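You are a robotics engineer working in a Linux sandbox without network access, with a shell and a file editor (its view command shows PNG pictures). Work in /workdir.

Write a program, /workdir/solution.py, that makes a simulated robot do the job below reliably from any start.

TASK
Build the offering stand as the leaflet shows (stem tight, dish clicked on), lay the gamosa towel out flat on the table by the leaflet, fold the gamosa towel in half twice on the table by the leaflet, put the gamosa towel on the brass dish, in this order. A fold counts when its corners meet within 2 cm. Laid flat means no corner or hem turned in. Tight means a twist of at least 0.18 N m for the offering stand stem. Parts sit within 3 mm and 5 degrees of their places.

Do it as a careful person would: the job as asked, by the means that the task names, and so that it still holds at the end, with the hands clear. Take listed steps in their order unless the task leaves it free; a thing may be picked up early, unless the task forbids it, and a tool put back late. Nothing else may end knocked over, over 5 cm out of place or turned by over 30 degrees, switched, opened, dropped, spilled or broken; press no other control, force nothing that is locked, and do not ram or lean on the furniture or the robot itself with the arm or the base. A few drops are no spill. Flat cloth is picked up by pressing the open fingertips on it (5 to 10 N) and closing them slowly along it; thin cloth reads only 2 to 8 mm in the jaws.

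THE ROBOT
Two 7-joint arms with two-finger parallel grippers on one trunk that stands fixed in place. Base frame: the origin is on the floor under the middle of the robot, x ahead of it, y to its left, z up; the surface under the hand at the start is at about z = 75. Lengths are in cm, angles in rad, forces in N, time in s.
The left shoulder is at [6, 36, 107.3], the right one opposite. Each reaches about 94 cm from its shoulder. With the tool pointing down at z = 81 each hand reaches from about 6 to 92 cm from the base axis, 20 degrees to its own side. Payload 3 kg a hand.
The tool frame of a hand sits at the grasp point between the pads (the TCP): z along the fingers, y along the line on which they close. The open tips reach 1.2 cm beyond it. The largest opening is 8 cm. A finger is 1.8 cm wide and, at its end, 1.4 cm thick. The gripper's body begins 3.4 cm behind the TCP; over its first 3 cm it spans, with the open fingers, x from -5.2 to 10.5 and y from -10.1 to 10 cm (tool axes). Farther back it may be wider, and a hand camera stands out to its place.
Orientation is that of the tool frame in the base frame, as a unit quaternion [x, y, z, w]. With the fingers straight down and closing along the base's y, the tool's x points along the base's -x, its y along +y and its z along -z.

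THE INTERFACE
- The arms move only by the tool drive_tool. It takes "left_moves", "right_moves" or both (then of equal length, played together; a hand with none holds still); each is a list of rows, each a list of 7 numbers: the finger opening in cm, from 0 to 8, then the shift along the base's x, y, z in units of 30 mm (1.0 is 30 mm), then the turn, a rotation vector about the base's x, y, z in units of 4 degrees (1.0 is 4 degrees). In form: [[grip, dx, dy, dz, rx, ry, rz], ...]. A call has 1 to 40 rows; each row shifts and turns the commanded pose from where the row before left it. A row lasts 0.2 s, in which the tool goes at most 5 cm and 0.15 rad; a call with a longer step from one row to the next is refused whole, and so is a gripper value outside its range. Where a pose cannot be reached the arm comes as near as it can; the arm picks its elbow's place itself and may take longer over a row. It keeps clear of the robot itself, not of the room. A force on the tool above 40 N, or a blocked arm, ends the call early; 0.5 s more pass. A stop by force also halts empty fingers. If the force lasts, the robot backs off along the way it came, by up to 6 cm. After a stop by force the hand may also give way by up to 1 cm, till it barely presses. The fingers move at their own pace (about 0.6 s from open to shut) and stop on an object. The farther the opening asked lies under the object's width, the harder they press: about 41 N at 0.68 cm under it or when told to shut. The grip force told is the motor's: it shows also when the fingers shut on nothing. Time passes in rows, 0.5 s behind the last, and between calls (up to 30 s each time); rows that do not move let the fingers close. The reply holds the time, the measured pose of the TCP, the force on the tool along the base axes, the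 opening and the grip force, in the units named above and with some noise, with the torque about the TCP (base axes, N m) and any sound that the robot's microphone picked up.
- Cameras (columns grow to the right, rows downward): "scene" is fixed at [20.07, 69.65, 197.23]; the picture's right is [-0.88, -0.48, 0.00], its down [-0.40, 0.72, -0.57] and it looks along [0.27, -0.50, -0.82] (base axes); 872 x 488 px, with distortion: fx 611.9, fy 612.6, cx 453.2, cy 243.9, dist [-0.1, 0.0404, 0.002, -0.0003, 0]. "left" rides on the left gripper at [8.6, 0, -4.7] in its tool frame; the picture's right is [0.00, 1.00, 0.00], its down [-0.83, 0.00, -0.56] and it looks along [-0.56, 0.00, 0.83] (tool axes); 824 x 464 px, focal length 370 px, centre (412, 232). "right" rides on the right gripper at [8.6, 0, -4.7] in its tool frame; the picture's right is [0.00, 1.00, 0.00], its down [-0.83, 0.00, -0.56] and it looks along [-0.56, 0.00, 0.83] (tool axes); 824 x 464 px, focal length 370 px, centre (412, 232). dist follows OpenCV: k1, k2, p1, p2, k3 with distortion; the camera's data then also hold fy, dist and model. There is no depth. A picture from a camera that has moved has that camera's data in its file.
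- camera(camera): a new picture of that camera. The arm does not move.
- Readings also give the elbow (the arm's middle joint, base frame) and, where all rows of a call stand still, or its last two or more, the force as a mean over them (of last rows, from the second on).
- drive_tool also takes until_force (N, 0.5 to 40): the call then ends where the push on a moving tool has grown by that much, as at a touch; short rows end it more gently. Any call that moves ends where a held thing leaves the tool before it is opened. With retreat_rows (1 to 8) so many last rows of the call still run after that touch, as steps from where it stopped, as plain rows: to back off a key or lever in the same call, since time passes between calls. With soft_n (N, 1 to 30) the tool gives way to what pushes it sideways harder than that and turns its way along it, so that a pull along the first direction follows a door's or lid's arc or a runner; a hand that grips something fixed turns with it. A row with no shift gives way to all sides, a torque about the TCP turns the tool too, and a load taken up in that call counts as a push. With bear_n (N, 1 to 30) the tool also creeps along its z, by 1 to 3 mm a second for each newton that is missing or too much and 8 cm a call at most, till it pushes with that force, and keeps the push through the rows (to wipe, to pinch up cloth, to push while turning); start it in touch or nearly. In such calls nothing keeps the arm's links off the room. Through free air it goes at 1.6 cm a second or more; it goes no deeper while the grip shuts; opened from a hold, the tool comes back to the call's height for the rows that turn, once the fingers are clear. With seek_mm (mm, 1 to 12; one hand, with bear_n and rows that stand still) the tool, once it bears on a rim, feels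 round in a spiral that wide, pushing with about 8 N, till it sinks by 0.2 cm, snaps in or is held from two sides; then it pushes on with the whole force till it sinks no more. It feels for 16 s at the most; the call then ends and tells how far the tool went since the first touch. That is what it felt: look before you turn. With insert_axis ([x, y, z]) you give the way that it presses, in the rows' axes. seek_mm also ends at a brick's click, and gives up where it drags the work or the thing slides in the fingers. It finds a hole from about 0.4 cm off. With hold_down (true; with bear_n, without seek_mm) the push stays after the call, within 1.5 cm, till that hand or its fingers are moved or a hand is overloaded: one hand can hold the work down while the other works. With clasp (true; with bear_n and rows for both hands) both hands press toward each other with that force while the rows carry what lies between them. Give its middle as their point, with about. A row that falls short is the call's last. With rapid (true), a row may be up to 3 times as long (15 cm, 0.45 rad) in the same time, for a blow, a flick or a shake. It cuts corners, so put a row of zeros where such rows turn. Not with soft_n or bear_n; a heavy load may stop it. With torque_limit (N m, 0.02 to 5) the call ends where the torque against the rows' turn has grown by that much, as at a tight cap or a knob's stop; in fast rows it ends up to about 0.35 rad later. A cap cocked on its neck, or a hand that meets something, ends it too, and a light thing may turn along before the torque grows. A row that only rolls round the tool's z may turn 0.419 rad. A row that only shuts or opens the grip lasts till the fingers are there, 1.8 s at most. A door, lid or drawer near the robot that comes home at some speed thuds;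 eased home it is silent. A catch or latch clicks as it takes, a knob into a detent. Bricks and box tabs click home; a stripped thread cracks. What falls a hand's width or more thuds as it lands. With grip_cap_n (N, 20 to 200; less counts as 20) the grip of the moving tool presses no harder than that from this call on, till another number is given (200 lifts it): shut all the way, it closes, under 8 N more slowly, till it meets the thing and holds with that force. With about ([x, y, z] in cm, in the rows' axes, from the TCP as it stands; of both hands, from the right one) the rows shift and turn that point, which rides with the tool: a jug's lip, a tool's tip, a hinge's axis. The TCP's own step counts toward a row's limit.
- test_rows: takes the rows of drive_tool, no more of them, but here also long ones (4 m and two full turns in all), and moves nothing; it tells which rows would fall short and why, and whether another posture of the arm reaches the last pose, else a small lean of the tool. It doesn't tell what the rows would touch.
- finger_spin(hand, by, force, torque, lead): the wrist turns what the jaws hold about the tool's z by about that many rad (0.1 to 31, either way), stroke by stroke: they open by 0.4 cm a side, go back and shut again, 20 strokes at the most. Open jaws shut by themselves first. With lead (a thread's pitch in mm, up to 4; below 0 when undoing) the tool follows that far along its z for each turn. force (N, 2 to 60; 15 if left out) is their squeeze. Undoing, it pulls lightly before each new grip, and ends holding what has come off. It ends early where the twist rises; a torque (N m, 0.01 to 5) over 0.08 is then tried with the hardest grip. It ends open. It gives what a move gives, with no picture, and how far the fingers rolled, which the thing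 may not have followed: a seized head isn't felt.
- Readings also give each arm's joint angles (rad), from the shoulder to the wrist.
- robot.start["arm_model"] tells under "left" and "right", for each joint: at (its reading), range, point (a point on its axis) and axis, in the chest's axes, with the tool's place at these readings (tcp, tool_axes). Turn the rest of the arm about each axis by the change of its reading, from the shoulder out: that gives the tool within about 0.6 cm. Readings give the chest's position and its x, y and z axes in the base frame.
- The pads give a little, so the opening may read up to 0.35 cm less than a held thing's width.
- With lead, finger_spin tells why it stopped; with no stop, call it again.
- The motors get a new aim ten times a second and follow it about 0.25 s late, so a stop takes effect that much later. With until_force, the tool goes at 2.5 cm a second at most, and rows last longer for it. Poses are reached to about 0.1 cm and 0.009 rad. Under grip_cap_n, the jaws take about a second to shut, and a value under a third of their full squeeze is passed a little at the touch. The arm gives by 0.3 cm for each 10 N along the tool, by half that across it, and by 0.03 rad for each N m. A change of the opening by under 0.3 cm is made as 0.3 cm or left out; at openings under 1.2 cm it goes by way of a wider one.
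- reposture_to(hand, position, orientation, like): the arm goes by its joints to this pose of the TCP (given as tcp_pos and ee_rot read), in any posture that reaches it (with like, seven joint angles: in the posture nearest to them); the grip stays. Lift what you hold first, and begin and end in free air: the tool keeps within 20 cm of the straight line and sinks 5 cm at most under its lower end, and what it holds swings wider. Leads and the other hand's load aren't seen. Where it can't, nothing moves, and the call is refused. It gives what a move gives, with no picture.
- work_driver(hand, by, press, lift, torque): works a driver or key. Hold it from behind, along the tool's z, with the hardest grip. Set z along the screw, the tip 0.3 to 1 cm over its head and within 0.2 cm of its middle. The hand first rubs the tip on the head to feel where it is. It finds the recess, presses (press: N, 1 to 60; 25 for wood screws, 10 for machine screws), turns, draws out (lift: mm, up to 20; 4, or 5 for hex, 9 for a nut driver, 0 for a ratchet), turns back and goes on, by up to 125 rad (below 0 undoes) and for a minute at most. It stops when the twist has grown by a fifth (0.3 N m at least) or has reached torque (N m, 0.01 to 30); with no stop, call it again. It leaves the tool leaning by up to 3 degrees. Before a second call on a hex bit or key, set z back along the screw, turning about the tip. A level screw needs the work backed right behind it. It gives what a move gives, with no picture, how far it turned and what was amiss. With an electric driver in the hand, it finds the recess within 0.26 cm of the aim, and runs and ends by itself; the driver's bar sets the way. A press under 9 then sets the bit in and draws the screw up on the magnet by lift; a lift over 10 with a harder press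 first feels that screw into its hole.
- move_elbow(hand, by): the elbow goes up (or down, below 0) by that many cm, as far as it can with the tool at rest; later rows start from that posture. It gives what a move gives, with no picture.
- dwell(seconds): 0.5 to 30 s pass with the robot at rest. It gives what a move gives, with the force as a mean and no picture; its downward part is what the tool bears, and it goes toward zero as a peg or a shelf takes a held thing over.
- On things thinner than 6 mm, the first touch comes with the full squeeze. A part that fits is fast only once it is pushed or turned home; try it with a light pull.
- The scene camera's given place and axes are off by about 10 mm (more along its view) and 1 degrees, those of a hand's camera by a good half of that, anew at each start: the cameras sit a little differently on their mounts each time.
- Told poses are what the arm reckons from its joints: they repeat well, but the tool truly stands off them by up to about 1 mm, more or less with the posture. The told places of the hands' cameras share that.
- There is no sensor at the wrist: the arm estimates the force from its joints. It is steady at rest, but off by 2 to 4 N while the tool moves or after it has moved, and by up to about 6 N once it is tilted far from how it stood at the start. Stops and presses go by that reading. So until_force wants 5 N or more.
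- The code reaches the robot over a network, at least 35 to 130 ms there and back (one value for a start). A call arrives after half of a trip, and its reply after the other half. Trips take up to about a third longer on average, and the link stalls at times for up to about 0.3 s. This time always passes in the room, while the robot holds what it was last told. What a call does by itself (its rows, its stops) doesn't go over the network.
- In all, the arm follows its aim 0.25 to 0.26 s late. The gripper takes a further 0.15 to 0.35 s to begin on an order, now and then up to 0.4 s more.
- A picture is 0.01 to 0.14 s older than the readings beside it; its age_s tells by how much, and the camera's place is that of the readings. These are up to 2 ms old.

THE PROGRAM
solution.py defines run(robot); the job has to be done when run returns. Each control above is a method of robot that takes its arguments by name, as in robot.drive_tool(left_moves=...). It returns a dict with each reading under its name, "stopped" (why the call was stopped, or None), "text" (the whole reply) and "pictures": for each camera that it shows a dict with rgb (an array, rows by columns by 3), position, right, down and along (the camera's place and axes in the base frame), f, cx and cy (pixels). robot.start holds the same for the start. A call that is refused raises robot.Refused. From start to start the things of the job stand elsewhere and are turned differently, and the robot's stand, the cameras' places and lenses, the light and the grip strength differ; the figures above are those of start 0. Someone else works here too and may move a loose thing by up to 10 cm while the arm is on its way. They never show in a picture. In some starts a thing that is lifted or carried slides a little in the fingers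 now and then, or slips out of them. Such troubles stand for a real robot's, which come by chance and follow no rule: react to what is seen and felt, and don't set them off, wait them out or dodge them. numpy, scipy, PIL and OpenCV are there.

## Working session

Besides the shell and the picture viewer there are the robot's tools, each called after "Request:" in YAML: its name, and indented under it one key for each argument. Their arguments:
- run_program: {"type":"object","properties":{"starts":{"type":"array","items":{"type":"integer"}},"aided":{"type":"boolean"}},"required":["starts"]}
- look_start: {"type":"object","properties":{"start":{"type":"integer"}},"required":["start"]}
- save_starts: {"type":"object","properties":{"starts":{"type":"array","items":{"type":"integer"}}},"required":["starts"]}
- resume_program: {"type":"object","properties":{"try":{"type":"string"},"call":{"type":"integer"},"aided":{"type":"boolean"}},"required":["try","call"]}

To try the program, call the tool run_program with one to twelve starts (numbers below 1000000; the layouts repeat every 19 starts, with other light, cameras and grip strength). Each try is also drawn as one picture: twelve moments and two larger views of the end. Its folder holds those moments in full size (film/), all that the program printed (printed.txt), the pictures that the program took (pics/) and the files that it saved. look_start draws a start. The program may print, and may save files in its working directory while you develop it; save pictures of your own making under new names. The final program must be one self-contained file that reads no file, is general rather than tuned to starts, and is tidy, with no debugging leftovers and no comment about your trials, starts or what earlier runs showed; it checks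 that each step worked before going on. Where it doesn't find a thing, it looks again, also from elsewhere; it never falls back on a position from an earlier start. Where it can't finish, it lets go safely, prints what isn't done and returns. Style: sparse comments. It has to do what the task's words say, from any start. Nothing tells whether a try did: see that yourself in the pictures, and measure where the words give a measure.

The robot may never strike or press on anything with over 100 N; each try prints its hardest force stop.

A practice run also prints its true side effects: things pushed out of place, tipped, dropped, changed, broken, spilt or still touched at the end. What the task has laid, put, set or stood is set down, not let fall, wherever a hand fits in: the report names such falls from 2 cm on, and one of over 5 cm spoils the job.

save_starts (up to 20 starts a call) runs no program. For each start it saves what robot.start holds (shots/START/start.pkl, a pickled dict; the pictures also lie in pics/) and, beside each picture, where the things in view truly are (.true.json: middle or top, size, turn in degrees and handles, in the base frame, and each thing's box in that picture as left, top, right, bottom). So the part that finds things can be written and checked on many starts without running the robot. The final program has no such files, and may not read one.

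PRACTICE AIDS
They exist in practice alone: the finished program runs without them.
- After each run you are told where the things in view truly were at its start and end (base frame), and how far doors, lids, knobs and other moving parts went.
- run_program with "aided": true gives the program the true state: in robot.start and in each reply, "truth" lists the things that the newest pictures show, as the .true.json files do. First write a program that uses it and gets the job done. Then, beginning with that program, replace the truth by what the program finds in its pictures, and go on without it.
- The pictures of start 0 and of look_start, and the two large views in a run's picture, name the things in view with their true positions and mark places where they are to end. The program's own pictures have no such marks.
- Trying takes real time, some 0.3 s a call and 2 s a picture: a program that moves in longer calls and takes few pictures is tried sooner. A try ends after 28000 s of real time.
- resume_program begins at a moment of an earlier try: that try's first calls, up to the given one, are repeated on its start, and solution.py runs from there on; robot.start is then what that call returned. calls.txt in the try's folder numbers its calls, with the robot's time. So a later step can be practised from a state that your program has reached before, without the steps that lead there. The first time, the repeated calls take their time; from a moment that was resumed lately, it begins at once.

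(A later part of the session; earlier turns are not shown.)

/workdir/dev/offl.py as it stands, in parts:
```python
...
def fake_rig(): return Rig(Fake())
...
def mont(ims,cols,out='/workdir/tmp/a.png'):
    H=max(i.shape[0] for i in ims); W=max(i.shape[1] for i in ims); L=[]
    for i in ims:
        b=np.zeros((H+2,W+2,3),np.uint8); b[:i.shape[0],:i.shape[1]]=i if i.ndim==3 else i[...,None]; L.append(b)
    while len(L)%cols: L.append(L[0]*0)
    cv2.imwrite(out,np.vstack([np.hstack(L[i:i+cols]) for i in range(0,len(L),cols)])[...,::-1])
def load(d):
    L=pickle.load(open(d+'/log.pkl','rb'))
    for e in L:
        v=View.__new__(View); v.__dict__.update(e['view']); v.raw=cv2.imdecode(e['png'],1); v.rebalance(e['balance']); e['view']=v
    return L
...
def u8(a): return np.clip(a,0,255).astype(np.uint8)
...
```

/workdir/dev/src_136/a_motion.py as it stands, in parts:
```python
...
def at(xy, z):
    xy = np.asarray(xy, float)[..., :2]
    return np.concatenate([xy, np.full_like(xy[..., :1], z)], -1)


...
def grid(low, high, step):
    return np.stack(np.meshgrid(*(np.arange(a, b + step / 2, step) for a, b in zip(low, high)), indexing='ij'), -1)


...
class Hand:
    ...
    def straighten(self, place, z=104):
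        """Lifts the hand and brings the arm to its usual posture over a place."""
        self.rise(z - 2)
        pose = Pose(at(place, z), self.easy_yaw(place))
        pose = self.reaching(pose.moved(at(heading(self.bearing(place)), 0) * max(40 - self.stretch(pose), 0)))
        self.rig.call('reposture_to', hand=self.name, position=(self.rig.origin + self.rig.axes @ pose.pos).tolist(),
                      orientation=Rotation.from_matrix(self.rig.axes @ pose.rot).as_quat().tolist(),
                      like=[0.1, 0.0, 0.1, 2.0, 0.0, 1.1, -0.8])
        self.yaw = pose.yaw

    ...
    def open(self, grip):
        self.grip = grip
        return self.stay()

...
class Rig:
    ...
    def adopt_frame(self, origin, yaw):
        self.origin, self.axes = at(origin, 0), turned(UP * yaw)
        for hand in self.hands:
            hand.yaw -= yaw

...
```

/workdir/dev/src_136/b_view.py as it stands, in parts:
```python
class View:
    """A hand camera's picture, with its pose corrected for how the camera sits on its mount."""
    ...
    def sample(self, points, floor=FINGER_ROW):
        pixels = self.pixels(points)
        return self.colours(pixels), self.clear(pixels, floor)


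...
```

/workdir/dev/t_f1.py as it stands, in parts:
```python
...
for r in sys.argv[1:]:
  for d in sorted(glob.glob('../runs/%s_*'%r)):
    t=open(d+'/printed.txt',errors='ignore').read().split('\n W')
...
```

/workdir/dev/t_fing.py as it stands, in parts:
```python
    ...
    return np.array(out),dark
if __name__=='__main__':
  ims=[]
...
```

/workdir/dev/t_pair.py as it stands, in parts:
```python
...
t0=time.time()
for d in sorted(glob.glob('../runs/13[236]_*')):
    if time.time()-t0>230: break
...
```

Request:
run_program:
  starts: [247,248,249,250,251,252,253,254,255,256,257,258]

```text
start 247: the program ran to its end; ended at 669 s after 369 calls; force stops 0; side effects: none; picture: runs/139_start247/film.png
truly, at the start (base frame, cm): offering stand foot middle [77.1, -29.2, 80.3], turned -91.0 degrees; petal ring middle [59.9, -17.0, 75.6], turned -21.0 degrees; silver collar middle [61.4, -27.8, 76.0], turned -9.0 degrees; offering stand stem middle [60.2, -37.5, 77.4], turned -160.0 degrees; brass dish middle [74.0, -4.0, 76.7], turned -90.0 degrees; gamosa towel middle [67.5, 26.8, 76.9], its own corners [[61.2, 30.7, 76.1], [61.1, 17.8, 78.3], [70.0, 12.1, 76.1], [73.4, 31.9, 75.1]], 28% lying open; table by the leaflet top [74.5, 0.0, 75.0], turned -90.0 degrees; brass dish top [74.0, -4.0, 76.5], turned -90.0 degrees
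truly, at the end (base frame, cm): offering stand foot middle [77.6, -29.0, 80.3], turned -103.0 degrees; petal ring middle [77.6, -29.0, 82.0], turned -33.0 degrees; silver collar middle [77.6, -28.9, 83.6], turned -21.0 degrees; brass dish middle [77.6, -29.0, 91.8], turned -88.0 degrees; gamosa towel middle [76.4, -28.4, 92.0], its own corners [[75.9, -40.6, 91.7], [75.7, -39.8, 92.1], [74.4, -39.4, 92.4], [76.2, -39.7, 92.2]], 27% lying open; table by the leaflet top [74.5, 0.0, 75.0], turned -90.0 degrees; brass dish top [77.6, -29.0, 91.5], turned -88.0 degrees

start 248: the program ran to its end; ended at 659 s after 369 calls; force stops 0; side effects: none; picture: runs/139_start248/film.png
truly, at the start (base frame, cm): offering stand foot middle [70.2, -34.2, 80.3], turned -90.0 degrees; petal ring middle [55.2, -24.2, 75.6], turned 9.0 degrees; silver collar middle [54.6, -32.8, 76.0], turned -16.0 degrees; offering stand stem middle [54.6, -42.1, 77.4], turned -167.0 degrees; brass dish middle [69.0, -9.0, 76.7], turned -90.0 degrees; gamosa towel middle [62.5, 21.8, 76.9], its own corners [[56.2, 25.7, 76.1], [56.1, 12.8, 78.3], [65.0, 7.1, 76.1], [68.4, 26.9, 75.1]], 28% lying open; table by the leaflet top [69.5, -5.0, 75.0], turned -90.0 degrees; brass dish top [69.0, -9.0, 76.5], turned -90.0 degrees
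truly, at the end (base frame, cm): offering stand foot middle [72.2, -33.2, 80.3], turned -108.0 degrees; brass dish middle [72.2, -33.2, 91.8], turned -119.0 degrees; gamosa towel middle [71.0, -32.5, 92.0], its own corners [[70.8, -44.5, 91.7], [70.6, -43.9, 91.9], [70.0, -44.1, 92.1], [71.3, -43.9, 92.2]], 27% lying open; table by the leaflet top [69.5, -5.0, 75.0], turned -90.0 degrees; brass dish top [72.2, -33.2, 91.5], turned -119.0 degrees

start 249: the program ran to its end; ended at 687 s after 378 calls; force stops 1, the hardest at 40 N; side effects: none; picture: runs/139_start249/film.png
truly, at the start (base frame, cm): offering stand foot middle [65.0, -30.5, 80.3], turned -90.0 degrees; petal ring middle [48.4, -17.5, 75.6], turned 8.0 degrees; silver collar middle [50.0, -28.1, 76.0], turned 5.0 degrees; offering stand stem middle [49.0, -37.4, 77.4], turned -170.0 degrees; brass dish middle [64.0, -4.0, 76.7], turned -90.0 degrees; gamosa towel middle [57.5, 26.8, 76.9], its own corners [[51.3, 30.7, 76.1], [51.1, 17.8, 78.3], [60.0, 12.0, 76.1], [63.4, 31.8, 75.1]], 28% lying open; table by the leaflet top [64.5, 0.0, 75.0], turned -90.0 degrees; brass dish top [64.0, -4.0, 76.5], turned -90.0 degrees; offering stand leaflet middle [90.0, 0.0, 88.3], turned -90.0 degrees
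truly, at the end (base frame, cm): offering stand foot middle [65.3, -30.2, 80.3], turned -97.0 degrees; brass dish middle [65.3, -30.2, 91.7], turned -136.0 degrees; gamosa towel middle [64.4, -29.5, 92.0], its own corners [[64.1, -41.3, 91.7], [63.1, -41.0, 91.8], [62.8, -41.1, 92.1], [63.7, -41.0, 92.4]], 27% lying open; table by the leaflet top [64.5, 0.0, 75.0], turned -90.0 degrees; brass dish top [65.3, -30.2, 91.5], turned -136.0 degrees

start 250: the program ran to its end; ended at 869 s after 474 calls; force stops 0; side effects: none; picture: runs/139_start250/film.png
truly, at the start (base frame, cm): offering stand foot middle [73.2, -29.8, 80.3], turned -87.0 degrees; petal ring middle [57.4, -17.4, 75.6], turned -4.0 degrees; silver collar middle [59.5, -28.3, 76.0], turned 0.0 degrees; offering stand stem middle [56.9, -36.8, 77.4], turned -170.0 degrees; brass dish middle [74.0, -4.0, 76.7], turned -90.0 degrees; gamosa towel middle [67.5, 26.8, 76.9], its own corners [[61.2, 30.7, 76.1], [61.1, 17.8, 78.3], [70.0, 12.1, 76.1], [73.4, 31.9, 75.1]], 28% lying open; table by the leaflet top [74.5, 0.0, 75.0], turned -90.0 degrees; brass dish top [74.0, -4.0, 76.5], turned -90.0 degrees
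truly, at the end (base frame, cm): offering stand foot middle [73.0, -29.0, 80.3], turned -99.0 degrees; brass dish middle [73.0, -29.0, 91.7], turned -104.0 degrees; gamosa towel middle [71.4, -28.4, 92.0], its own corners [[71.3, -40.4, 91.7], [70.7, -40.3, 91.7], [70.4, -39.7, 92.0], [71.3, -39.8, 92.5]], 27% lying open; table by the leaflet top [74.5, 0.0, 75.0], turned -90.0 degrees; brass dish top [73.0, -29.0, 91.5], turned -104.0 degrees
Could not lay the towel flat: a pose was out of reach.
Could not lay the towel flat: a pose was out of reach.

start 251: the program ran to its end; ended at 662 s after 370 calls; force stops 0; side effects: none; picture: runs/139_start251/film.png
truly, at the start (base frame, cm): offering stand foot middle [60.0, -35.5, 80.3], turned -90.0 degrees; petal ring middle [46.0, -24.7, 75.6], turned 20.0 degrees; silver collar middle [44.3, -33.3, 76.0], turned 2.0 degrees; offering stand stem middle [42.0, -42.8, 77.4], turned -153.0 degrees; brass dish middle [59.0, -9.0, 76.7], turned -90.0 degrees; gamosa towel middle [52.5, 21.8, 76.9], its own corners [[46.2, 25.7, 76.1], [46.1, 12.8, 78.3], [55.0, 7.1, 76.1], [58.4, 26.9, 75.1]], 28% lying open; table by the leaflet top [59.5, -5.0, 75.0], turned -90.0 degrees; brass dish top [59.0, -9.0, 76.5], turned -90.0 degrees; offering stand leaflet middle [85.0, -5.0, 88.3], turned -90.0 degrees
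truly, at the end (base frame, cm): offering stand foot middle [60.0, -35.7, 80.3], turned -85.0 degrees; petal ring middle [60.0, -35.8, 82.0], turned 27.0 degrees; silver collar middle [60.0, -35.6, 83.6], turned 6.0 degrees; brass dish middle [60.0, -35.7, 91.8], turned -140.0 degrees; gamosa towel middle [58.9, -35.4, 92.0], its own corners [[59.2, -47.6, 91.9], [58.9, -47.3, 92.0], [58.0, -46.6, 92.1], [59.0, -46.6, 92.3]], 27% lying open; table by the leaflet top [59.5, -5.0, 75.0], turned -90.0 degrees; brass dish top [60.0, -35.7, 91.5], turned -140.0 degrees

start 252: the program ran to its end; ended at 657 s after 386 calls; force stops 1, the hardest at 40 N; side effects: none; picture: runs/139_start252/film.png
truly, at the start (base frame, cm): offering stand foot middle [61.0, -39.9, 80.3], turned -91.0 degrees; petal ring middle [43.5, -27.0, 75.6], turned 20.0 degrees; silver collar middle [43.2, -37.3, 76.0], turned -3.0 degrees; offering stand stem middle [45.6, -47.0, 77.5], turned -105.0 degrees; brass dish middle [59.0, -14.0, 76.7], turned -90.0 degrees; gamosa towel middle [52.5, 16.8, 76.9], its own corners [[46.2, 20.7, 76.1], [46.1, 7.8, 78.3], [55.0, 2.1, 76.1], [58.4, 21.9, 75.1]], 28% lying open; table by the leaflet top [59.5, -10.0, 75.0], turned -90.0 degrees; brass dish top [59.0, -14.0, 76.5], turned -90.0 degrees; offering stand leaflet middle [85.0, -10.0, 88.3], turned -90.0 degrees
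truly, at the end (base frame, cm): offering stand foot middle [62.4, -40.5, 80.3], turned -114.0 degrees; brass dish middle [62.4, -40.5, 91.8], turned -123.0 degrees; gamosa towel middle [61.7, -39.9, 92.0], its own corners [[61.5, -51.7, 91.7], [60.7, -51.3, 91.8], [60.6, -51.5, 92.0], [61.5, -51.4, 92.3]], 27% lying open; table by the leaflet top [59.5, -10.0, 75.0], turned -90.0 degrees; brass dish top [62.4, -40.5, 91.5], turned -123.0 degrees
Could not put the silver collar on the rod: the silver collar was not between the fingers.

start 253: the program ran to its end; ended at 668 s after 375 calls; force stops 0; side effects: none; picture: runs/139_start253/film.png
truly, at the start (base frame, cm): offering stand foot middle [72.9, -34.6, 80.3], turned -85.0 degrees; petal ring middle [57.3, -24.8, 75.6], turned -6.0 degrees; silver collar middle [53.4, -32.9, 76.0], turned 0.0 degrees; offering stand stem middle [55.9, -42.3, 77.4], turned -160.0 degrees; brass dish middle [69.0, -9.0, 76.7], turned -90.0 degrees; gamosa towel middle [62.5, 21.8, 76.9], its own corners [[56.2, 25.7, 76.1], [56.1, 12.8, 78.3], [65.0, 7.1, 76.1], [68.4, 26.9, 75.1]], 28% lying open; table by the leaflet top [69.5, -5.0, 75.0], turned -90.0 degrees; brass dish top [69.0, -9.0, 76.5], turned -90.0 degrees
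truly, at the end (base frame, cm): offering stand foot middle [74.5, -34.3, 80.3], turned -98.0 degrees; petal ring middle [74.5, -34.3, 82.0], turned -19.0 degrees; silver collar middle [74.6, -34.3, 83.6], turned -13.0 degrees; brass dish middle [74.5, -34.3, 91.8], turned -104.0 degrees; gamosa towel middle [73.2, -33.8, 92.0], its own corners [[72.8, -45.8, 91.8], [72.3, -45.2, 91.8], [71.9, -45.3, 92.0], [73.0, -45.3, 92.1]], 27% lying open; table by the leaflet top [69.5, -5.0, 75.0], turned -90.0 degrees; brass dish top [74.5, -34.3, 91.5], turned -104.0 degrees

start 254: the program ran to its end; ended at 721 s after 401 calls; force stops 1, the hardest at 40 N; side effects: none; picture: runs/139_start254/film.png
truly, at the start (base frame, cm): offering stand foot middle [54.1, -35.2, 80.3], turned -89.0 degrees; petal ring middle [42.5, -23.0, 75.6], turned 6.0 degrees; silver collar middle [40.3, -33.6, 76.0], turned 2.0 degrees; offering stand stem middle [36.5, -42.3, 77.4], turned -161.0 degrees; brass dish middle [54.0, -9.0, 76.7], turned -90.0 degrees; gamosa towel middle [47.5, 21.8, 76.9], its own corners [[41.2, 25.7, 76.1], [41.1, 12.8, 78.3], [50.0, 7.1, 76.1], [53.4, 26.9, 75.1]], 28% lying open; table by the leaflet top [54.5, -5.0, 75.0], turned -90.0 degrees; brass dish top [54.0, -9.0, 76.5], turned -90.0 degrees; offering stand leaflet middle [80.0, -5.0, 88.3], turned -90.0 degrees
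truly, at the end (base frame, cm): offering stand foot middle [54.4, -35.9, 80.3], turned -93.0 degrees; brass dish middle [54.4, -35.9, 91.8], turned -123.0 degrees; gamosa towel middle [53.6, -35.1, 92.2], its own corners [[52.8, -46.9, 92.1], [52.6, -46.7, 92.2], [52.0, -46.5, 92.3], [53.4, -46.2, 92.3]], 26% lying open; table by the leaflet top [54.5, -5.0, 75.0], turned -90.0 degrees; brass dish top [54.4, -35.9, 91.5], turned -123.0 degrees
Could not take a second corner: the corner was not caught.

start 255: the program ran to its end; ended at 841 s after 450 calls; force stops 1, the hardest at 40 N; side effects: none; picture: runs/139_start255/film.png
truly, at the start (base frame, cm): offering stand foot middle [53.9, -29.9, 80.3], turned -87.0 degrees; petal ring middle [39.5, -19.8, 75.6], turned 3.0 degrees; silver collar middle [40.3, -27.1, 76.0], turned -9.0 degrees; offering stand stem middle [39.0, -37.1, 77.4], turned -150.0 degrees; brass dish middle [54.0, -4.0, 76.7], turned -90.0 degrees; gamosa towel middle [47.5, 26.8, 76.9], its own corners [[41.2, 30.7, 76.1], [41.1, 17.8, 78.3], [50.0, 12.1, 76.1], [53.4, 31.9, 75.1]], 28% lying open; table by the leaflet top [54.5, 0.0, 75.0], turned -90.0 degrees; brass dish top [54.0, -4.0, 76.5], turned -90.0 degrees; offering stand leaflet middle [80.0, 0.0, 88.3], turned -90.0 degrees
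truly, at the end (base frame, cm): offering stand foot middle [54.5, -28.8, 80.3], turned -105.0 degrees; petal ring middle [54.5, -28.9, 82.0], turned -15.0 degrees; silver collar middle [54.5, -28.9, 83.6], turned -27.0 degrees; brass dish middle [54.5, -28.8, 91.8], turned -140.0 degrees; gamosa towel middle [53.6, -27.8, 92.0], its own corners [[53.2, -39.7, 91.7], [52.4, -39.2, 91.8], [52.4, -39.3, 92.3], [53.3, -39.2, 92.6]], 27% lying open; table by the leaflet top [54.5, 0.0, 75.0], turned -90.0 degrees; brass dish top [54.5, -28.8, 91.5], turned -140.0 degrees

start 256: the program ran to its end; ended at 695 s after 389 calls; force stops 0; side effects: none; picture: runs/139_start256/film.png
truly, at the start (base frame, cm): offering stand foot middle [50.0, -35.5, 80.3], turned -90.0 degrees; petal ring middle [35.0, -22.3, 75.6], turned 8.0 degrees; silver collar middle [35.6, -31.8, 76.0], turned -3.0 degrees; offering stand stem middle [31.3, -43.0, 77.4], turned -171.0 degrees; brass dish middle [49.0, -9.0, 76.7], turned -90.0 degrees; gamosa towel middle [42.5, 21.8, 76.9], its own corners [[36.2, 25.7, 76.1], [36.1, 12.8, 78.3], [45.0, 7.1, 76.1], [48.4, 26.8, 75.1]], 28% lying open; table by the leaflet top [49.5, -5.0, 75.0], turned -90.0 degrees; brass dish top [49.0, -9.0, 76.5], turned -90.0 degrees; offering stand leaflet middle [75.0, -5.0, 88.3], turned -90.0 degrees; jar lid middle [90.0, -5.0, 86.1], turned 102.0 degrees
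truly, at the end (base frame, cm): offering stand foot middle [51.0, -36.3, 80.3], turned -101.0 degrees; brass dish middle [51.0, -36.3, 91.8], turned -105.0 degrees; gamosa towel middle [50.3, -34.9, 92.0], its own corners [[49.6, -46.7, 91.7], [49.6, -46.5, 91.9], [49.1, -46.2, 92.5], [50.4, -46.0, 92.3]], 27% lying open; table by the leaflet top [49.5, -5.0, 75.0], turned -90.0 degrees; brass dish top [51.0, -36.3, 91.5], turned -105.0 degrees

start 257: the program ran to its end; ended at 1198 s after 591 calls; force stops 1, the hardest at 40 N; side effects: none; picture: runs/139_start257/film.png
truly, at the start (base frame, cm): offering stand foot middle [55.0, -30.5, 80.3], turned -90.0 degrees; petal ring middle [38.2, -19.7, 75.6], turned -3.0 degrees; silver collar middle [41.6, -27.2, 76.0], turned 8.0 degrees; offering stand stem middle [36.5, -37.1, 77.4], turned -166.0 degrees; brass dish middle [54.0, -4.0, 76.7], turned -90.0 degrees; gamosa towel middle [47.5, 26.8, 76.9], its own corners [[41.3, 30.7, 76.1], [41.1, 17.8, 78.3], [50.0, 12.0, 76.1], [53.4, 31.8, 75.1]], 28% lying open; table by the leaflet top [54.5, 0.0, 75.0], turned -90.0 degrees; brass dish top [54.0, -4.0, 76.5], turned -90.0 degrees; offering stand leaflet middle [80.0, 0.0, 88.3], turned -90.0 degrees
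truly, at the end (base frame, cm): offering stand foot middle [55.0, -30.9, 80.3], turned -85.0 degrees; brass dish middle [55.0, -30.9, 91.7], turned -141.0 degrees; gamosa towel middle [54.3, -30.0, 92.0], its own corners [[53.2, -41.6, 92.0], [54.5, -41.7, 91.7], [53.8, -41.3, 92.3], [53.4, -41.6, 92.2]], 28% lying open; table by the leaflet top [54.5, 0.0, 75.0], turned -90.0 degrees; brass dish top [55.0, -30.9, 91.5], turned -141.0 degrees
Starting over with the towel: the corners on the dish are 1.9 cm apart.

start 258: the program ran to its end; ended at 911 s after 581 calls; force stops 1, the hardest at 40 N; side effects: none; picture: runs/139_start258/film.png
truly, at the start (base frame, cm): offering stand foot middle [48.1, -34.0, 80.3], turned -132.0 degrees; petal ring middle [44.9, -13.0, 75.6], turned -67.0 degrees; silver collar middle [35.5, -19.0, 76.0], turned -58.0 degrees; offering stand stem middle [29.0, -25.5, 77.4], turned 154.0 degrees; brass dish middle [63.6, -12.7, 76.7], turned -135.0 degrees; gamosa towel middle [80.8, 13.6, 76.9], its own corners [[79.1, 20.8, 76.1], [70.0, 11.8, 78.3], [72.1, 1.5, 76.1], [88.5, 13.1, 75.1]], 28% lying open; table by the leaflet top [66.8, -10.3, 75.0], turned -135.0 degrees; brass dish top [63.6, -12.7, 76.5], turned -135.0 degrees; offering stand leaflet middle [84.8, -28.3, 88.3], turned -135.0 degrees
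truly, at the end (base frame, cm): offering stand foot middle [47.0, -33.9, 80.3], turned -141.0 degrees; petal ring middle [47.0, -33.9, 82.0], turned -76.0 degrees; brass dish middle [47.0, -33.9, 91.8], turned 179.0 degrees; gamosa towel middle [71.1, 3.7, 75.1], its own corners [[67.3, -20.3, 75.1], [94.0, 11.0, 75.1], [73.8, 28.0, 75.6], [47.9, -3.0, 75.4]], 99% lying open; table by the leaflet top [66.8, -10.3, 75.0], turned -135.0 degrees; brass dish top [47.0, -33.9, 91.5], turned 179.0 degrees
Could not put the silver collar on the rod: the silver collar has moved.
Could not put the stem on the rod: it did not go onto the rod.
Could not lay the towel flat: the way would graze the dish.
Starting over with the towel: a pose was out of reach.
Starting over with the towel: a pose was out of reach.
Could not lay the towel flat: the arm met something.
Could not lay the towel flat: the way would graze the dish.
Could not lay the towel flat: the way would graze the dish.
Starting over with the towel: a pose was out of reach.
Could not lay the towel flat: the way would graze the dish.
Could not lay the towel flat: the way would graze the dish.
Starting over with the towel: a pose was out of reach.
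Starting over with the towel: a pose was out of reach.
Not done: fold the towel and put it on the dish, and what follows it.
```

View /workdir/runs/139_start249/film.png

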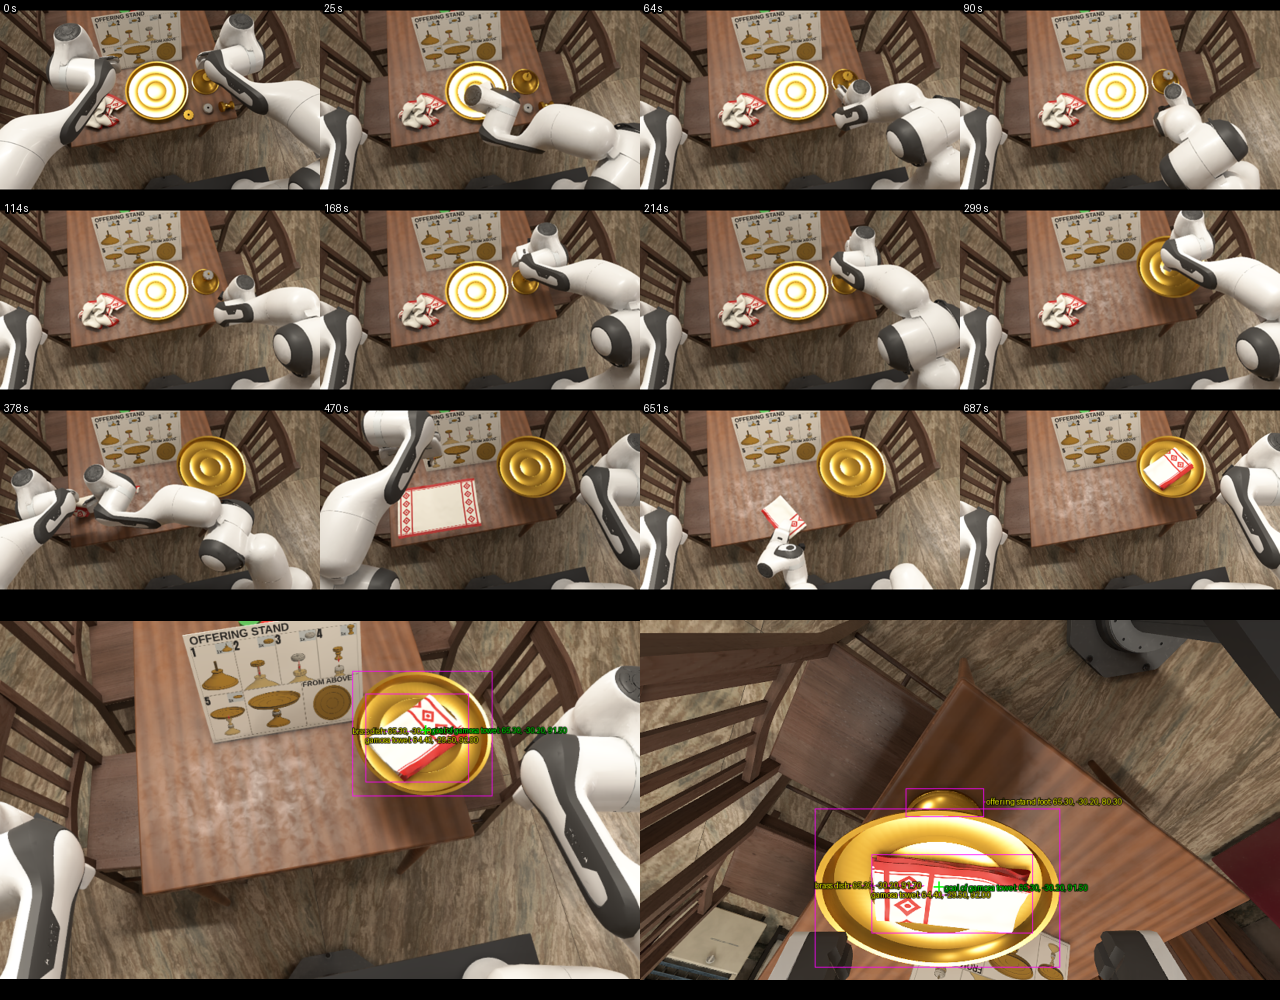

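```bash
cd /workdir/runs; ls 139_start250 139_start250/film; head -5 139_start250/calls.txt; grep -n -i "reach" 139_start250/calls.txt | head; sed -n 270,345p 139_start250/calls.txt | cut -c1-170
```

```text
139_start250:
calls.txt
film
film.png
pics
printed.txt
solution.py

139_start250/film:
00_0s.png
01_39s.png
02_61s.png
03_97s.png
04_151s.png
05_196s.png
06_275s.png
07_346s.png
08_489s.png
09_682s.png
10_759s.png
11_869s.png
1 1.6 s drive_tool
2 1.7 s camera
3 1.8 s camera
4 3.6 s drive_tool
5 3.7 s camera
270 471.2 s drive_tool
271 473.6 s drive_tool
272 473.7 s test_rows
273 474.8 s drive_tool
274 478.0 s reposture_to
275 480.0 s drive_tool
276 480.1 s camera
277 489.2 s drive_tool
278 490.3 s move_elbow
279 491.3 s move_elbow
280 492.2 s move_elbow
281 493.9 s move_elbow
282 494.7 s drive_tool
283 495.8 s move_elbow
284 496.8 s move_elbow
285 498.2 s move_elbow
286 499.6 s move_elbow
287 500.4 s drive_tool
288 501.5 s move_elbow
289 502.5 s move_elbow
290 503.9 s move_elbow
291 505.4 s move_elbow
292 506.2 s drive_tool
293 507.4 s drive_tool
294 507.4 s test_rows
295 509.8 s drive_tool
296 513.6 s reposture_to
297 515.5 s reposture_to
298 516.9 s drive_tool
299 520.0 s drive_tool
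300 520.1 s camera
301 529.4 s drive_tool
302 530.4 s move_elbow
303 531.4 s move_elbow
304 532.3 s move_elbow
305 533.9 s move_elbow
306 534.7 s drive_tool
307 535.8 s move_elbow
308 537.0 s move_elbow
309 538.5 s move_elbow
310 540.1 s move_elbow
311 540.9 s drive_tool
312 541.9 s move_elbow
313 542.9 s move_elbow
314 544.5 s move_elbow
315 546.1 s move_elbow
316 546.9 s drive_tool
317 548.0 s drive_tool
318 548.1 s test_rows
319 550.5 s drive_tool
320 554.1 s reposture_to
321 556.0 s reposture_to
322 557.2 s drive_tool
323 559.7 s drive_tool
324 559.8 s camera
325 563.4 s drive_tool
326 563.5 s camera
327 565.4 s drive_tool
328 566.1 s drive_tool
329 566.9 s drive_tool
330 567.7 s drive_tool
331 570.5 s drive_tool
332 578.5 s drive_tool
333 579.6 s drive_tool
334 583.0 s drive_tool
335 583.1 s camera
336 584.9 s drive_tool
337 585.7 s drive_tool
338 586.5 s drive_tool
339 587.2 s drive_tool
340 590.0 s drive_tool
341 594.0 s drive_tool
342 595.2 s drive_tool
343 596.6 s drive_tool
344 596.7 s camera
345 598.5 s drive_tool
```

```bash
cd /workdir/dev; cat > t_u.py <<'EOF'
exec(open('offl.py').read())
ORG={**{k:(52.5,0) for k in(0,3,12,14)},**{k:(47.5,-5) for k in (1,6,18)},2:(42.5,0),4:(37.5,-5),5:(37.5,-10),13:(37.5,10),16:(37.5,0),7:(32.5,-5),8:(32.5,0),10:(32.5,0),**{k:(27.5,-5) for k in (9,15,17)},11:(50.9,5.9)}
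def uview(f):
    lay=int(f.split('start')[1].split('/')[0])%19
    j=json.load(open(f.replace('.png','.json'))); j['rgb']=cv2.imread(f)[...,::-1]; rig=fake_rig(); rig.adopt_frame(np.array(ORG[lay],float),rad(-45)*(lay==11))
    return View(j,rig.left)
def top(f,box=(-4,-14,38,44),z=75.1,st=.13):
    v=uview(f); c,ok=v.sample(at(grid(box[:2],box[2:],st),z),464); im=u8(255*(c/255)**1.3).copy()
    cv2.putText(im,f.split('start')[1].replace('/pics/',' ')[:-4],(3,14),0,.5,(255,255,0),1); return im
def lefts(d): return sorted(glob.glob(d+'/pics/*_left.png'))
if __name__=='__main__':
    ims=[]
    if ':' in sys.argv[1]:
        for a in sys.argv[1:]:
            r,ii=a.split(':'); d=glob.glob('../runs/'+r.replace('/','_start'))[0]
            ims+=[top(glob.glob(d+'/pics/%03d_*.png'%int(i))[0]) for i in ii.split(',')]
    else:
      for d in sorted(glob.glob('../runs/%s_*'%sys.argv[1])):
        fs=[f for f in lefts(d)[6:] if abs(json.load(open(f.replace('.png','.json')))['position'][2]-123)<1.5]
        print(d,[f.split('/')[-1][:3] for f in fs]); ims.append(top(fs[-1]))
    mont(ims,4)
EOF
timeout 100 python3 t_u.py 139
```

```text
../runs/139_start247 ['227', '303', '314']
../runs/139_start248 ['223', '298', '310']
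../runs/139_start249 ['228', '306', '318']
../runs/139_start250 ['230', '317', '343', '368', '421']
../runs/139_start251 ['224', '312']
../runs/139_start252 ['256', '328']
../runs/139_start253 ['223', '317']
../runs/139_start254 ['224', '344']
../runs/139_start255 ['230', '317', '328', '339', '381', '392']
../runs/139_start256 ['232', '316', '328']
../runs/139_start257 ['221', '305', '317', '427', '446', '459', '476', '526', '546']
../runs/139_start258 ['297', '366', '376', '419', '482', '492', '501', '539', '548', '557', '594']
```

View /workdir/tmp/a.png

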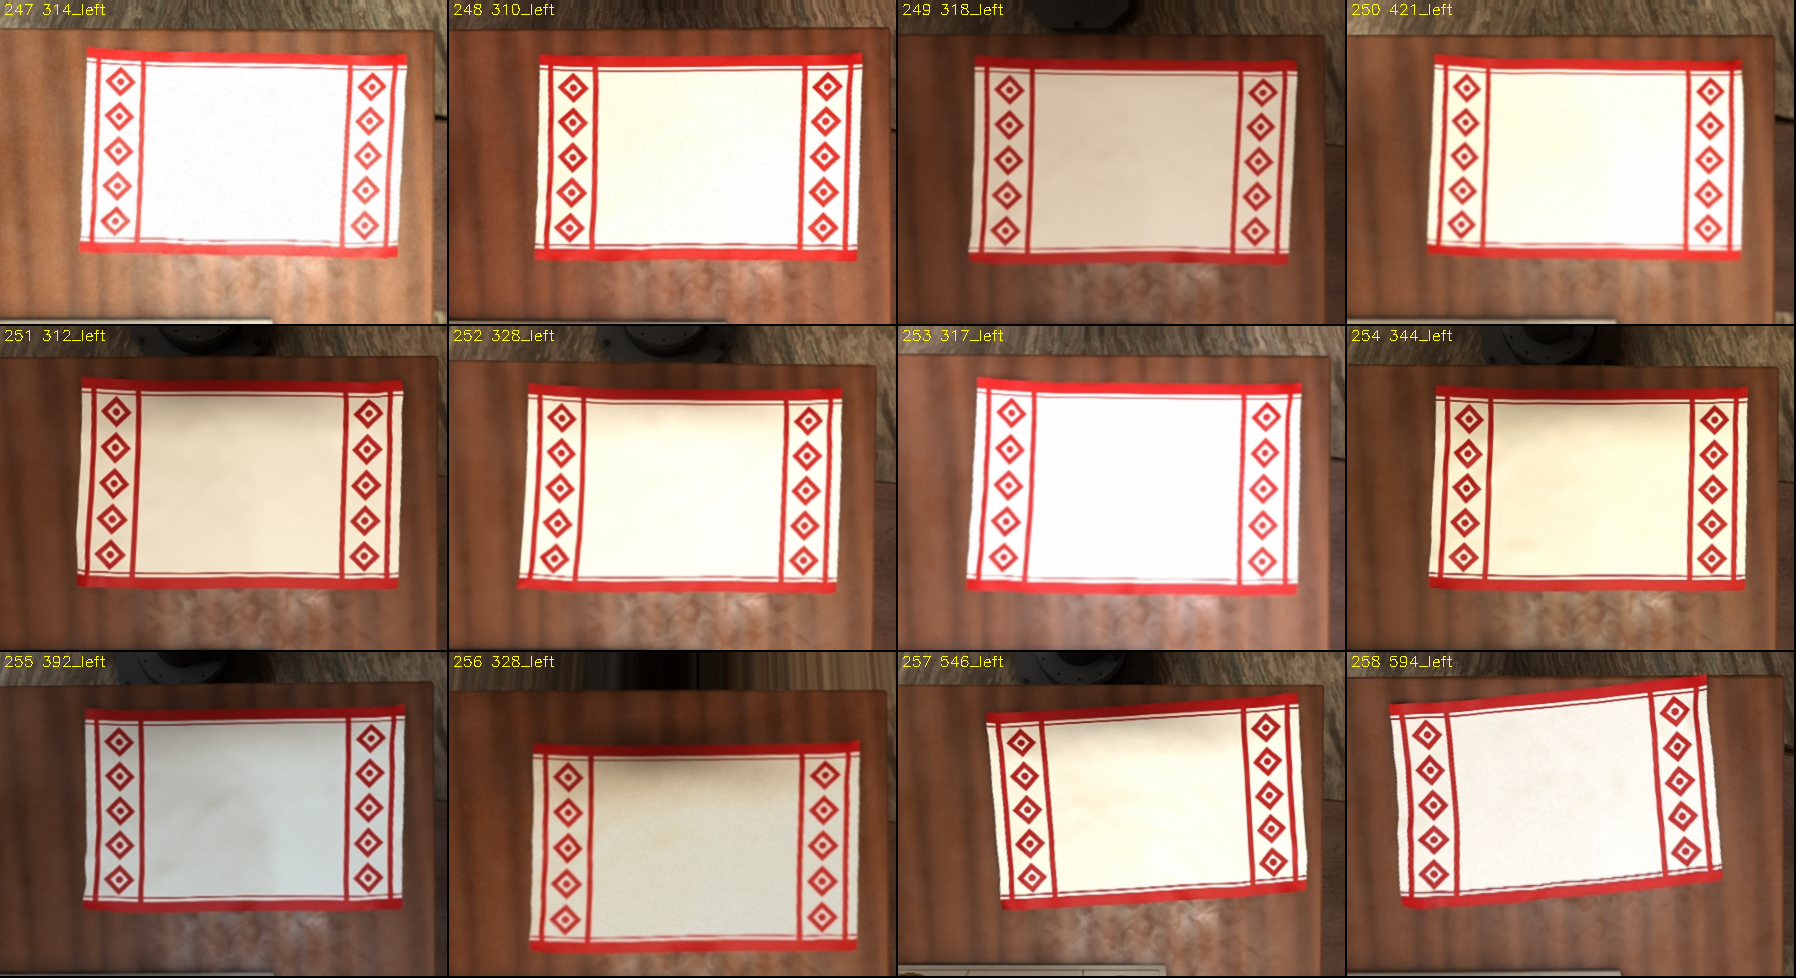

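```bash
cd /workdir/dev; timeout 100 python3 t_u.py 139/250:317,343,368 139/255:317,328,339 139/258:366,376,419 139/257:427,446,459
```

```text
(no output)
```

View /workdir/tmp/a.png

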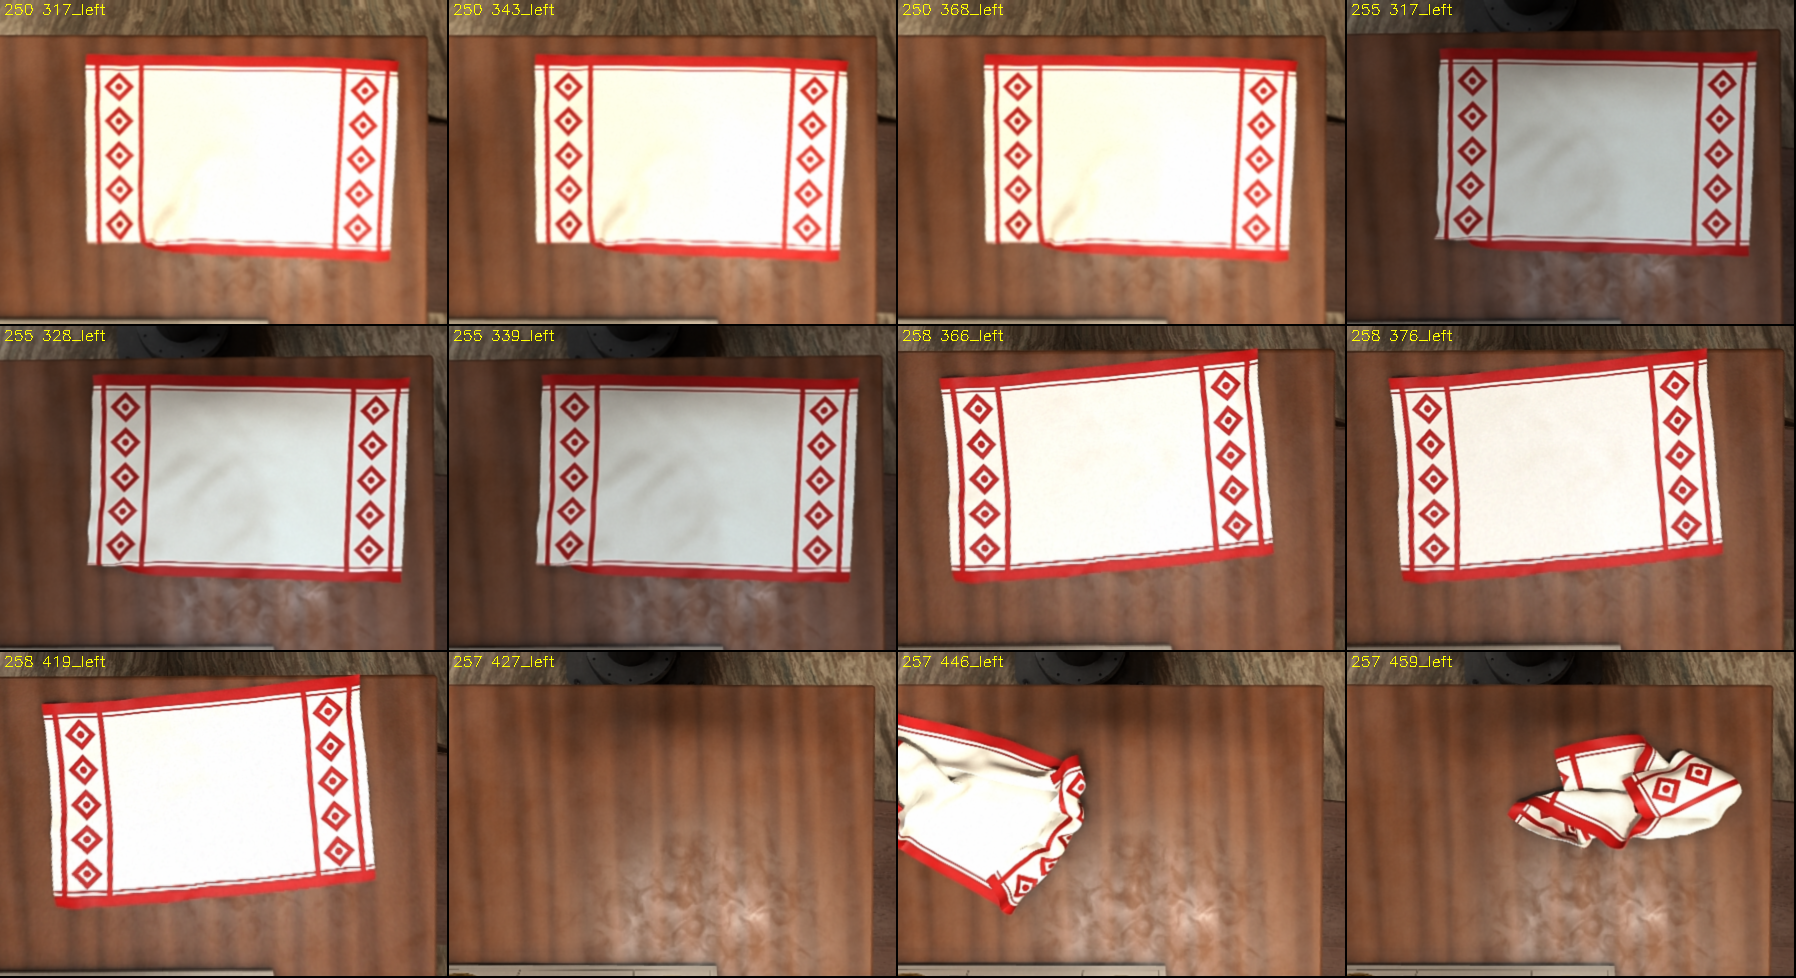

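View /workdir/runs/139_start258/film.png

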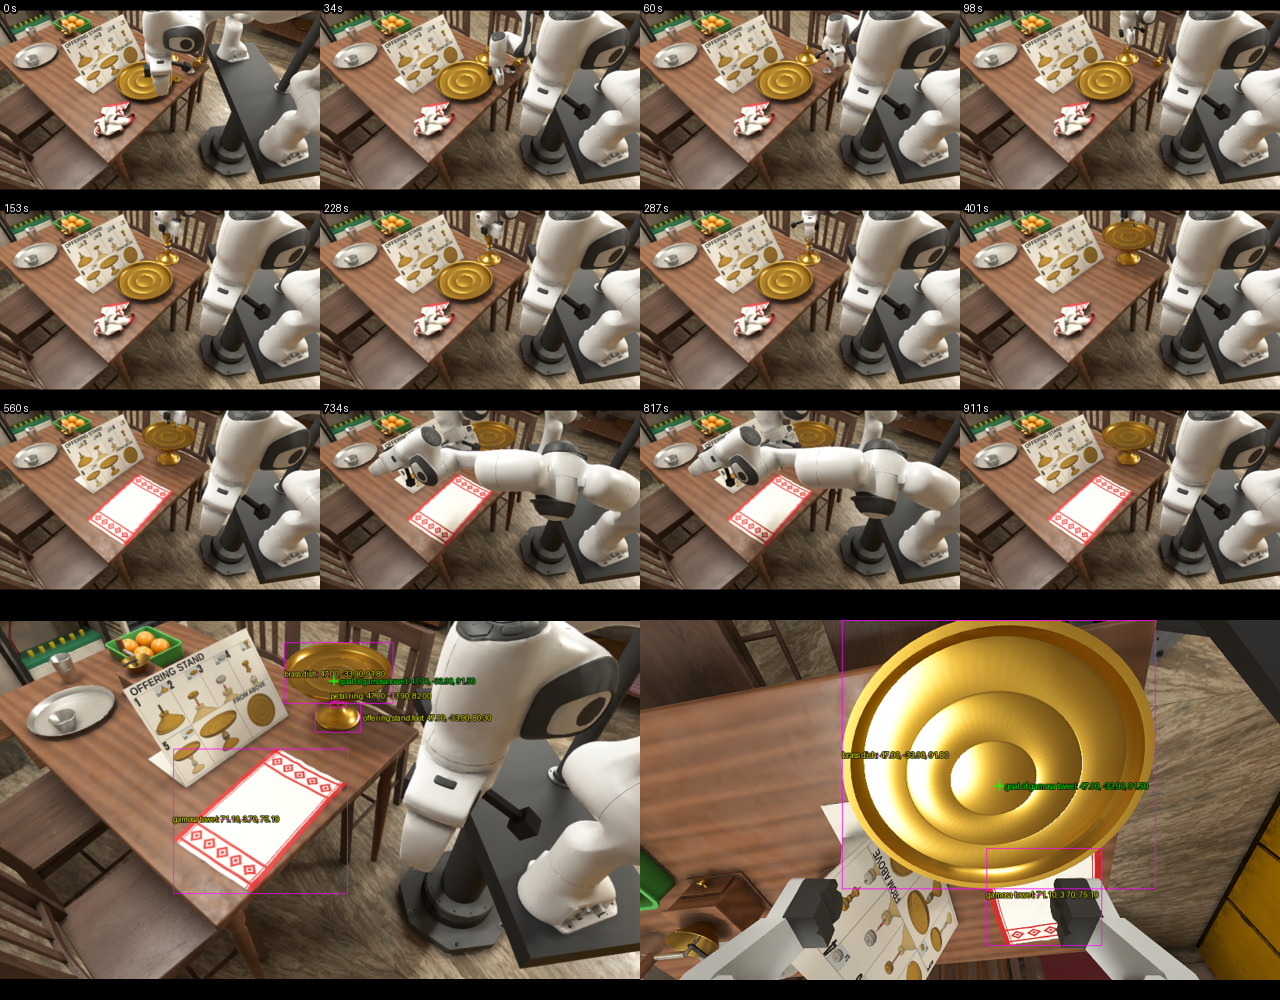

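```bash
cd /workdir/dev; cat x_hook.py x_tow.py x_full.py; grep -n camera ../runs/139_start258/calls.txt | sed -n 48,66p; ls ../runs/139_start258/pics | grep png | sed -n 48,70p | tr '\n' ' '
```

```text
import re, pickle as _pk, time as _tm
np.set_printoptions(precision=2, suppress=True, linewidth=200)
T0 = _tm.time(); SPENT = {}; CAP = [23]; LOG = []; TRUTH = {}; _look = Hand.look; _call = Rig.call; CALLS = [0]
def _c(self, control, **kw):
    CALLS[0] += 1
    if _tm.time() - T0 > CAP[0] * 60: print('CAP'); raise SystemExit
    t0 = _tm.time(); r = _call(self, control, **kw); e = SPENT.setdefault(control, [0, 0]); e[0] += 1; e[1] += _tm.time() - t0
    if r.get('truth'):
        for t in r['truth']:
            if 'centre' in t or t['name'] not in TRUTH: TRUTH[t['name']] = t
    return r
Rig.call = _c
def true(rig, name, key='centre'):
    return rig.local([t for n, t in TRUTH.items() if n.endswith(name)][0][key])
def _l(self):
    v = _look(self); rig = self.rig
    import inspect
    tr = {n: {k: (rig.local(x) if k in ('centre', 'own_corners') else x) for k, x in t.items()} for n, t in TRUTH.items()}
    LOG.append(dict(call=CALLS[0], hand=self.name, png=cv2.imencode('.png', v.raw)[1], view={k: x for k, x in v.__dict__.items() if k not in ('raw', 'rgb')}, pos=self.pos, rot=self.rot, grip=self.grip, truth=tr,
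                    by=[f.function for f in inspect.stack()[1:4]], frame=(rig.origin, rig.axes)))
    return v
Hand.look = _l
def dump(rig):
    out = []
    for e in LOG:
        v = e['view']; h = getattr(rig, e['hand'])
        out.append(dict(e, balance=h.balance, mount=h.mount))
    _pk.dump(out, open('log.pkl', 'wb'))
VERB = [1]
def watch(owner, name, show):
    f = getattr(owner, name) if not isinstance(owner, dict) else owner[name]
    def g(*a, **k):
        r = f(*a, **k)
        if VERB[0]:
            try: s = show(r, *a, **k)
            except Exception as e: s = 'HOOK:%s:%r' % (name, e)
            if s: print(s, end=' ')
        return r
    owner.__setitem__(name, g) if isinstance(owner, dict) else setattr(owner, name, g)
_drive = Rig.drive
def _d(self, rows, **o):
    try: return _drive(self, rows, **o)
    except Trouble as t:
        print('\n  !call', CALLS[0], t, [(h.name[0], h.pos.round(1).tolist(), h.gap) for h in rows], re.findall(r'[^\n]*out of reach[^\n]*', self.state['text'])); raise
Rig.drive = _d
RIG = []
def corners_true(rig):
    return true(rig, 'towel', 'own_corners')
def tw(rig, tag=''):
    rig.call('camera', camera='scene')
    if 'gamosa towel' not in TRUTH: return
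    t = TRUTH['gamosa towel']; k = corners_true(rig)
    d = np.linalg.norm(k[:, None] - k[None], axis=2); d2 = np.linalg.norm(k[:, None, :2] - k[None, :, :2], axis=2)
    x = ' SPREAD %.1f/%.1f' % (d2.max(), d.max()) if d.max() < 9 else ' PAIRS %.1f %.1f' % tuple(np.sort(d[np.triu_indices(4, 1)])[:2]) if np.sort(d[np.triu_indices(4, 1)])[1] < 5 else ''
    print('\n W%d' % CALLS[0], _tm.strftime('%M'), tag, str(k.round(1).tolist()).replace(', ', ',').replace('],[', ' ').strip('[]'), t['lies_open'], t['top_z'], x, end=' '); return k
watch(Sheet, 'corners', lambda r, *a: '<' + ' '.join('%.1f,%.1f%s%.1f' % (*c.tip, '?RL'[c.side], c.score) for c in r) + '>')
watch(Sheet, 'stack', lambda r, *a: 'out%.1f,%.1f top%.1f,%.1f' % (*r[0], *r[1]))
for name in ('lay', 'smooth', 'fold_across', 'draw_out', 'offer', 'drop_off'):
    watch(Towel, name, lambda r, t, *a, name=name: tw(t.rig, name) is None and '')
watch(Towel, 'pinch', lambda r, t, hs, *a: 'p' + '/'.join('%.2f' % h.gap for h in hs))
watch(Sheet, 'top_corner', lambda r, *a: 'tc%.1f,%.1f@%.0f:%.1f' % (*r.tip, math.degrees(angle_of(r.hem)), r.score))
watch(Towel, 'clamp', lambda r, t, *a: 'c%.2f' % t.right.gap)
_chk = Towel.check
def _check(self, tips, what):
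    print('chk%.1f' % max(norm(a - b) for a, b in itertools.combinations(tips, 2)), end=' ')
    if 'second' in what: tw(self.rig, 'packet')
    return _chk(self, tips, what)
Towel.check = _check
watch(Sheet, 'curled_corners', lambda r, *a: r and 'curl%.1f,%.1f:%.1f' % (*r[0].tip, r[0].score))
def _held(r, t, *a):
    t.rig.call('camera', camera='scene'); k = corners_true(t.rig); p = t.right.pos + TIP * t.right.rot[:, 2]
    return 'l%.2f A%s D%s' % (t.left.gap, *(((k[i] - p) @ t.right.rot)[::2].round(1) for i in np.argsort(np.linalg.norm(k - p, axis=1))[:2]))
watch(Towel, 'scoop', _held)
watch(Towel, 'turn_out', lambda *a: 'TO')

watch(Towel, 'tauten', lambda r, t, *a: 'span%.1f/%.2f/%.2f' % (r, t.left.gap, t.right.gap))
watch(Towel, 'unbend', lambda r, t, c: 'UNB%.0f,%.0f' % tuple(c.tip))
watch(Towel, 'shuffle', lambda *a: 'SHUF')
watch(Sheet, 'bluntness', lambda r, s, c: 'b%.2f' % r)
watch(Sheet, 'outer_tip', lambda r, *a: r and 'ot%.0f,%.0f%s' % (*r[0].tip, '?RL'[r[0].side]))
watch(Towel, 'untuck', lambda r, t, *a: tw(t.rig, 'untuck') is None and '')
watch(Towel, 'scatter', lambda *a: 'SCAT')
watch(Sheet, 'side_tip', lambda r, *a: r and 'st%.0f,%.0f' % tuple(r[0].tip))
watch(Hand, 'straighten', lambda r, h, *a: '~' + h.name[0])
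RIG = []
_run = run; _R = Rig.__init__
def _ri(self, robot): _R(self, robot); RIG[:] = [self]
Rig.__init__ = _ri
def spent(): return 'real %d cpu %d %s robot %d' % (_tm.time() - T0, _tm.process_time(), ' '.join('%s %d/%ds' % (k[:6], *v) for k, v in SPENT.items()), RIG[0].state.get('clock', 0))
watch(Stand, 'build', lambda r, s, *a: 'STATE %d %s %s' % (CALLS[0], {'dish': s.dish.place.round(2).tolist()}, spent()))
def run(robot):
    try: _run(robot)
    except SystemExit: pass
    finally: dump(RIG[0]); print('\nEND', spent())
241:241 374.9 s camera
248:248 388.4 s camera
256:256 404.2 s camera
259:259 410.2 s camera
261:261 416.2 s camera
271:271 448.8 s camera
284:284 481.7 s camera
286:286 484.6 s camera
323:323 550.1 s camera
332:332 566.6 s camera
348:348 590.6 s camera
373:373 624.3 s camera
433:433 690.8 s camera
442:442 706.6 s camera
451:451 722.5 s camera
462:462 740.0 s camera
487:487 774.1 s camera
496:496 789.8 s camera
505:505 805.9 s camera
263_right.png 266_right.png 275_right.png 277_right.png 285_right.png 294_right.png 297_left.png 299_left.png 310_right.png 325_right.png 327_right.png 366_left.png 376_left.png 393_right.png 419_left.png 482_left.png 492_left.png 501_left.png 513_right.png 539_left.png 548_left.png 557_left.png 569_right.png 
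```

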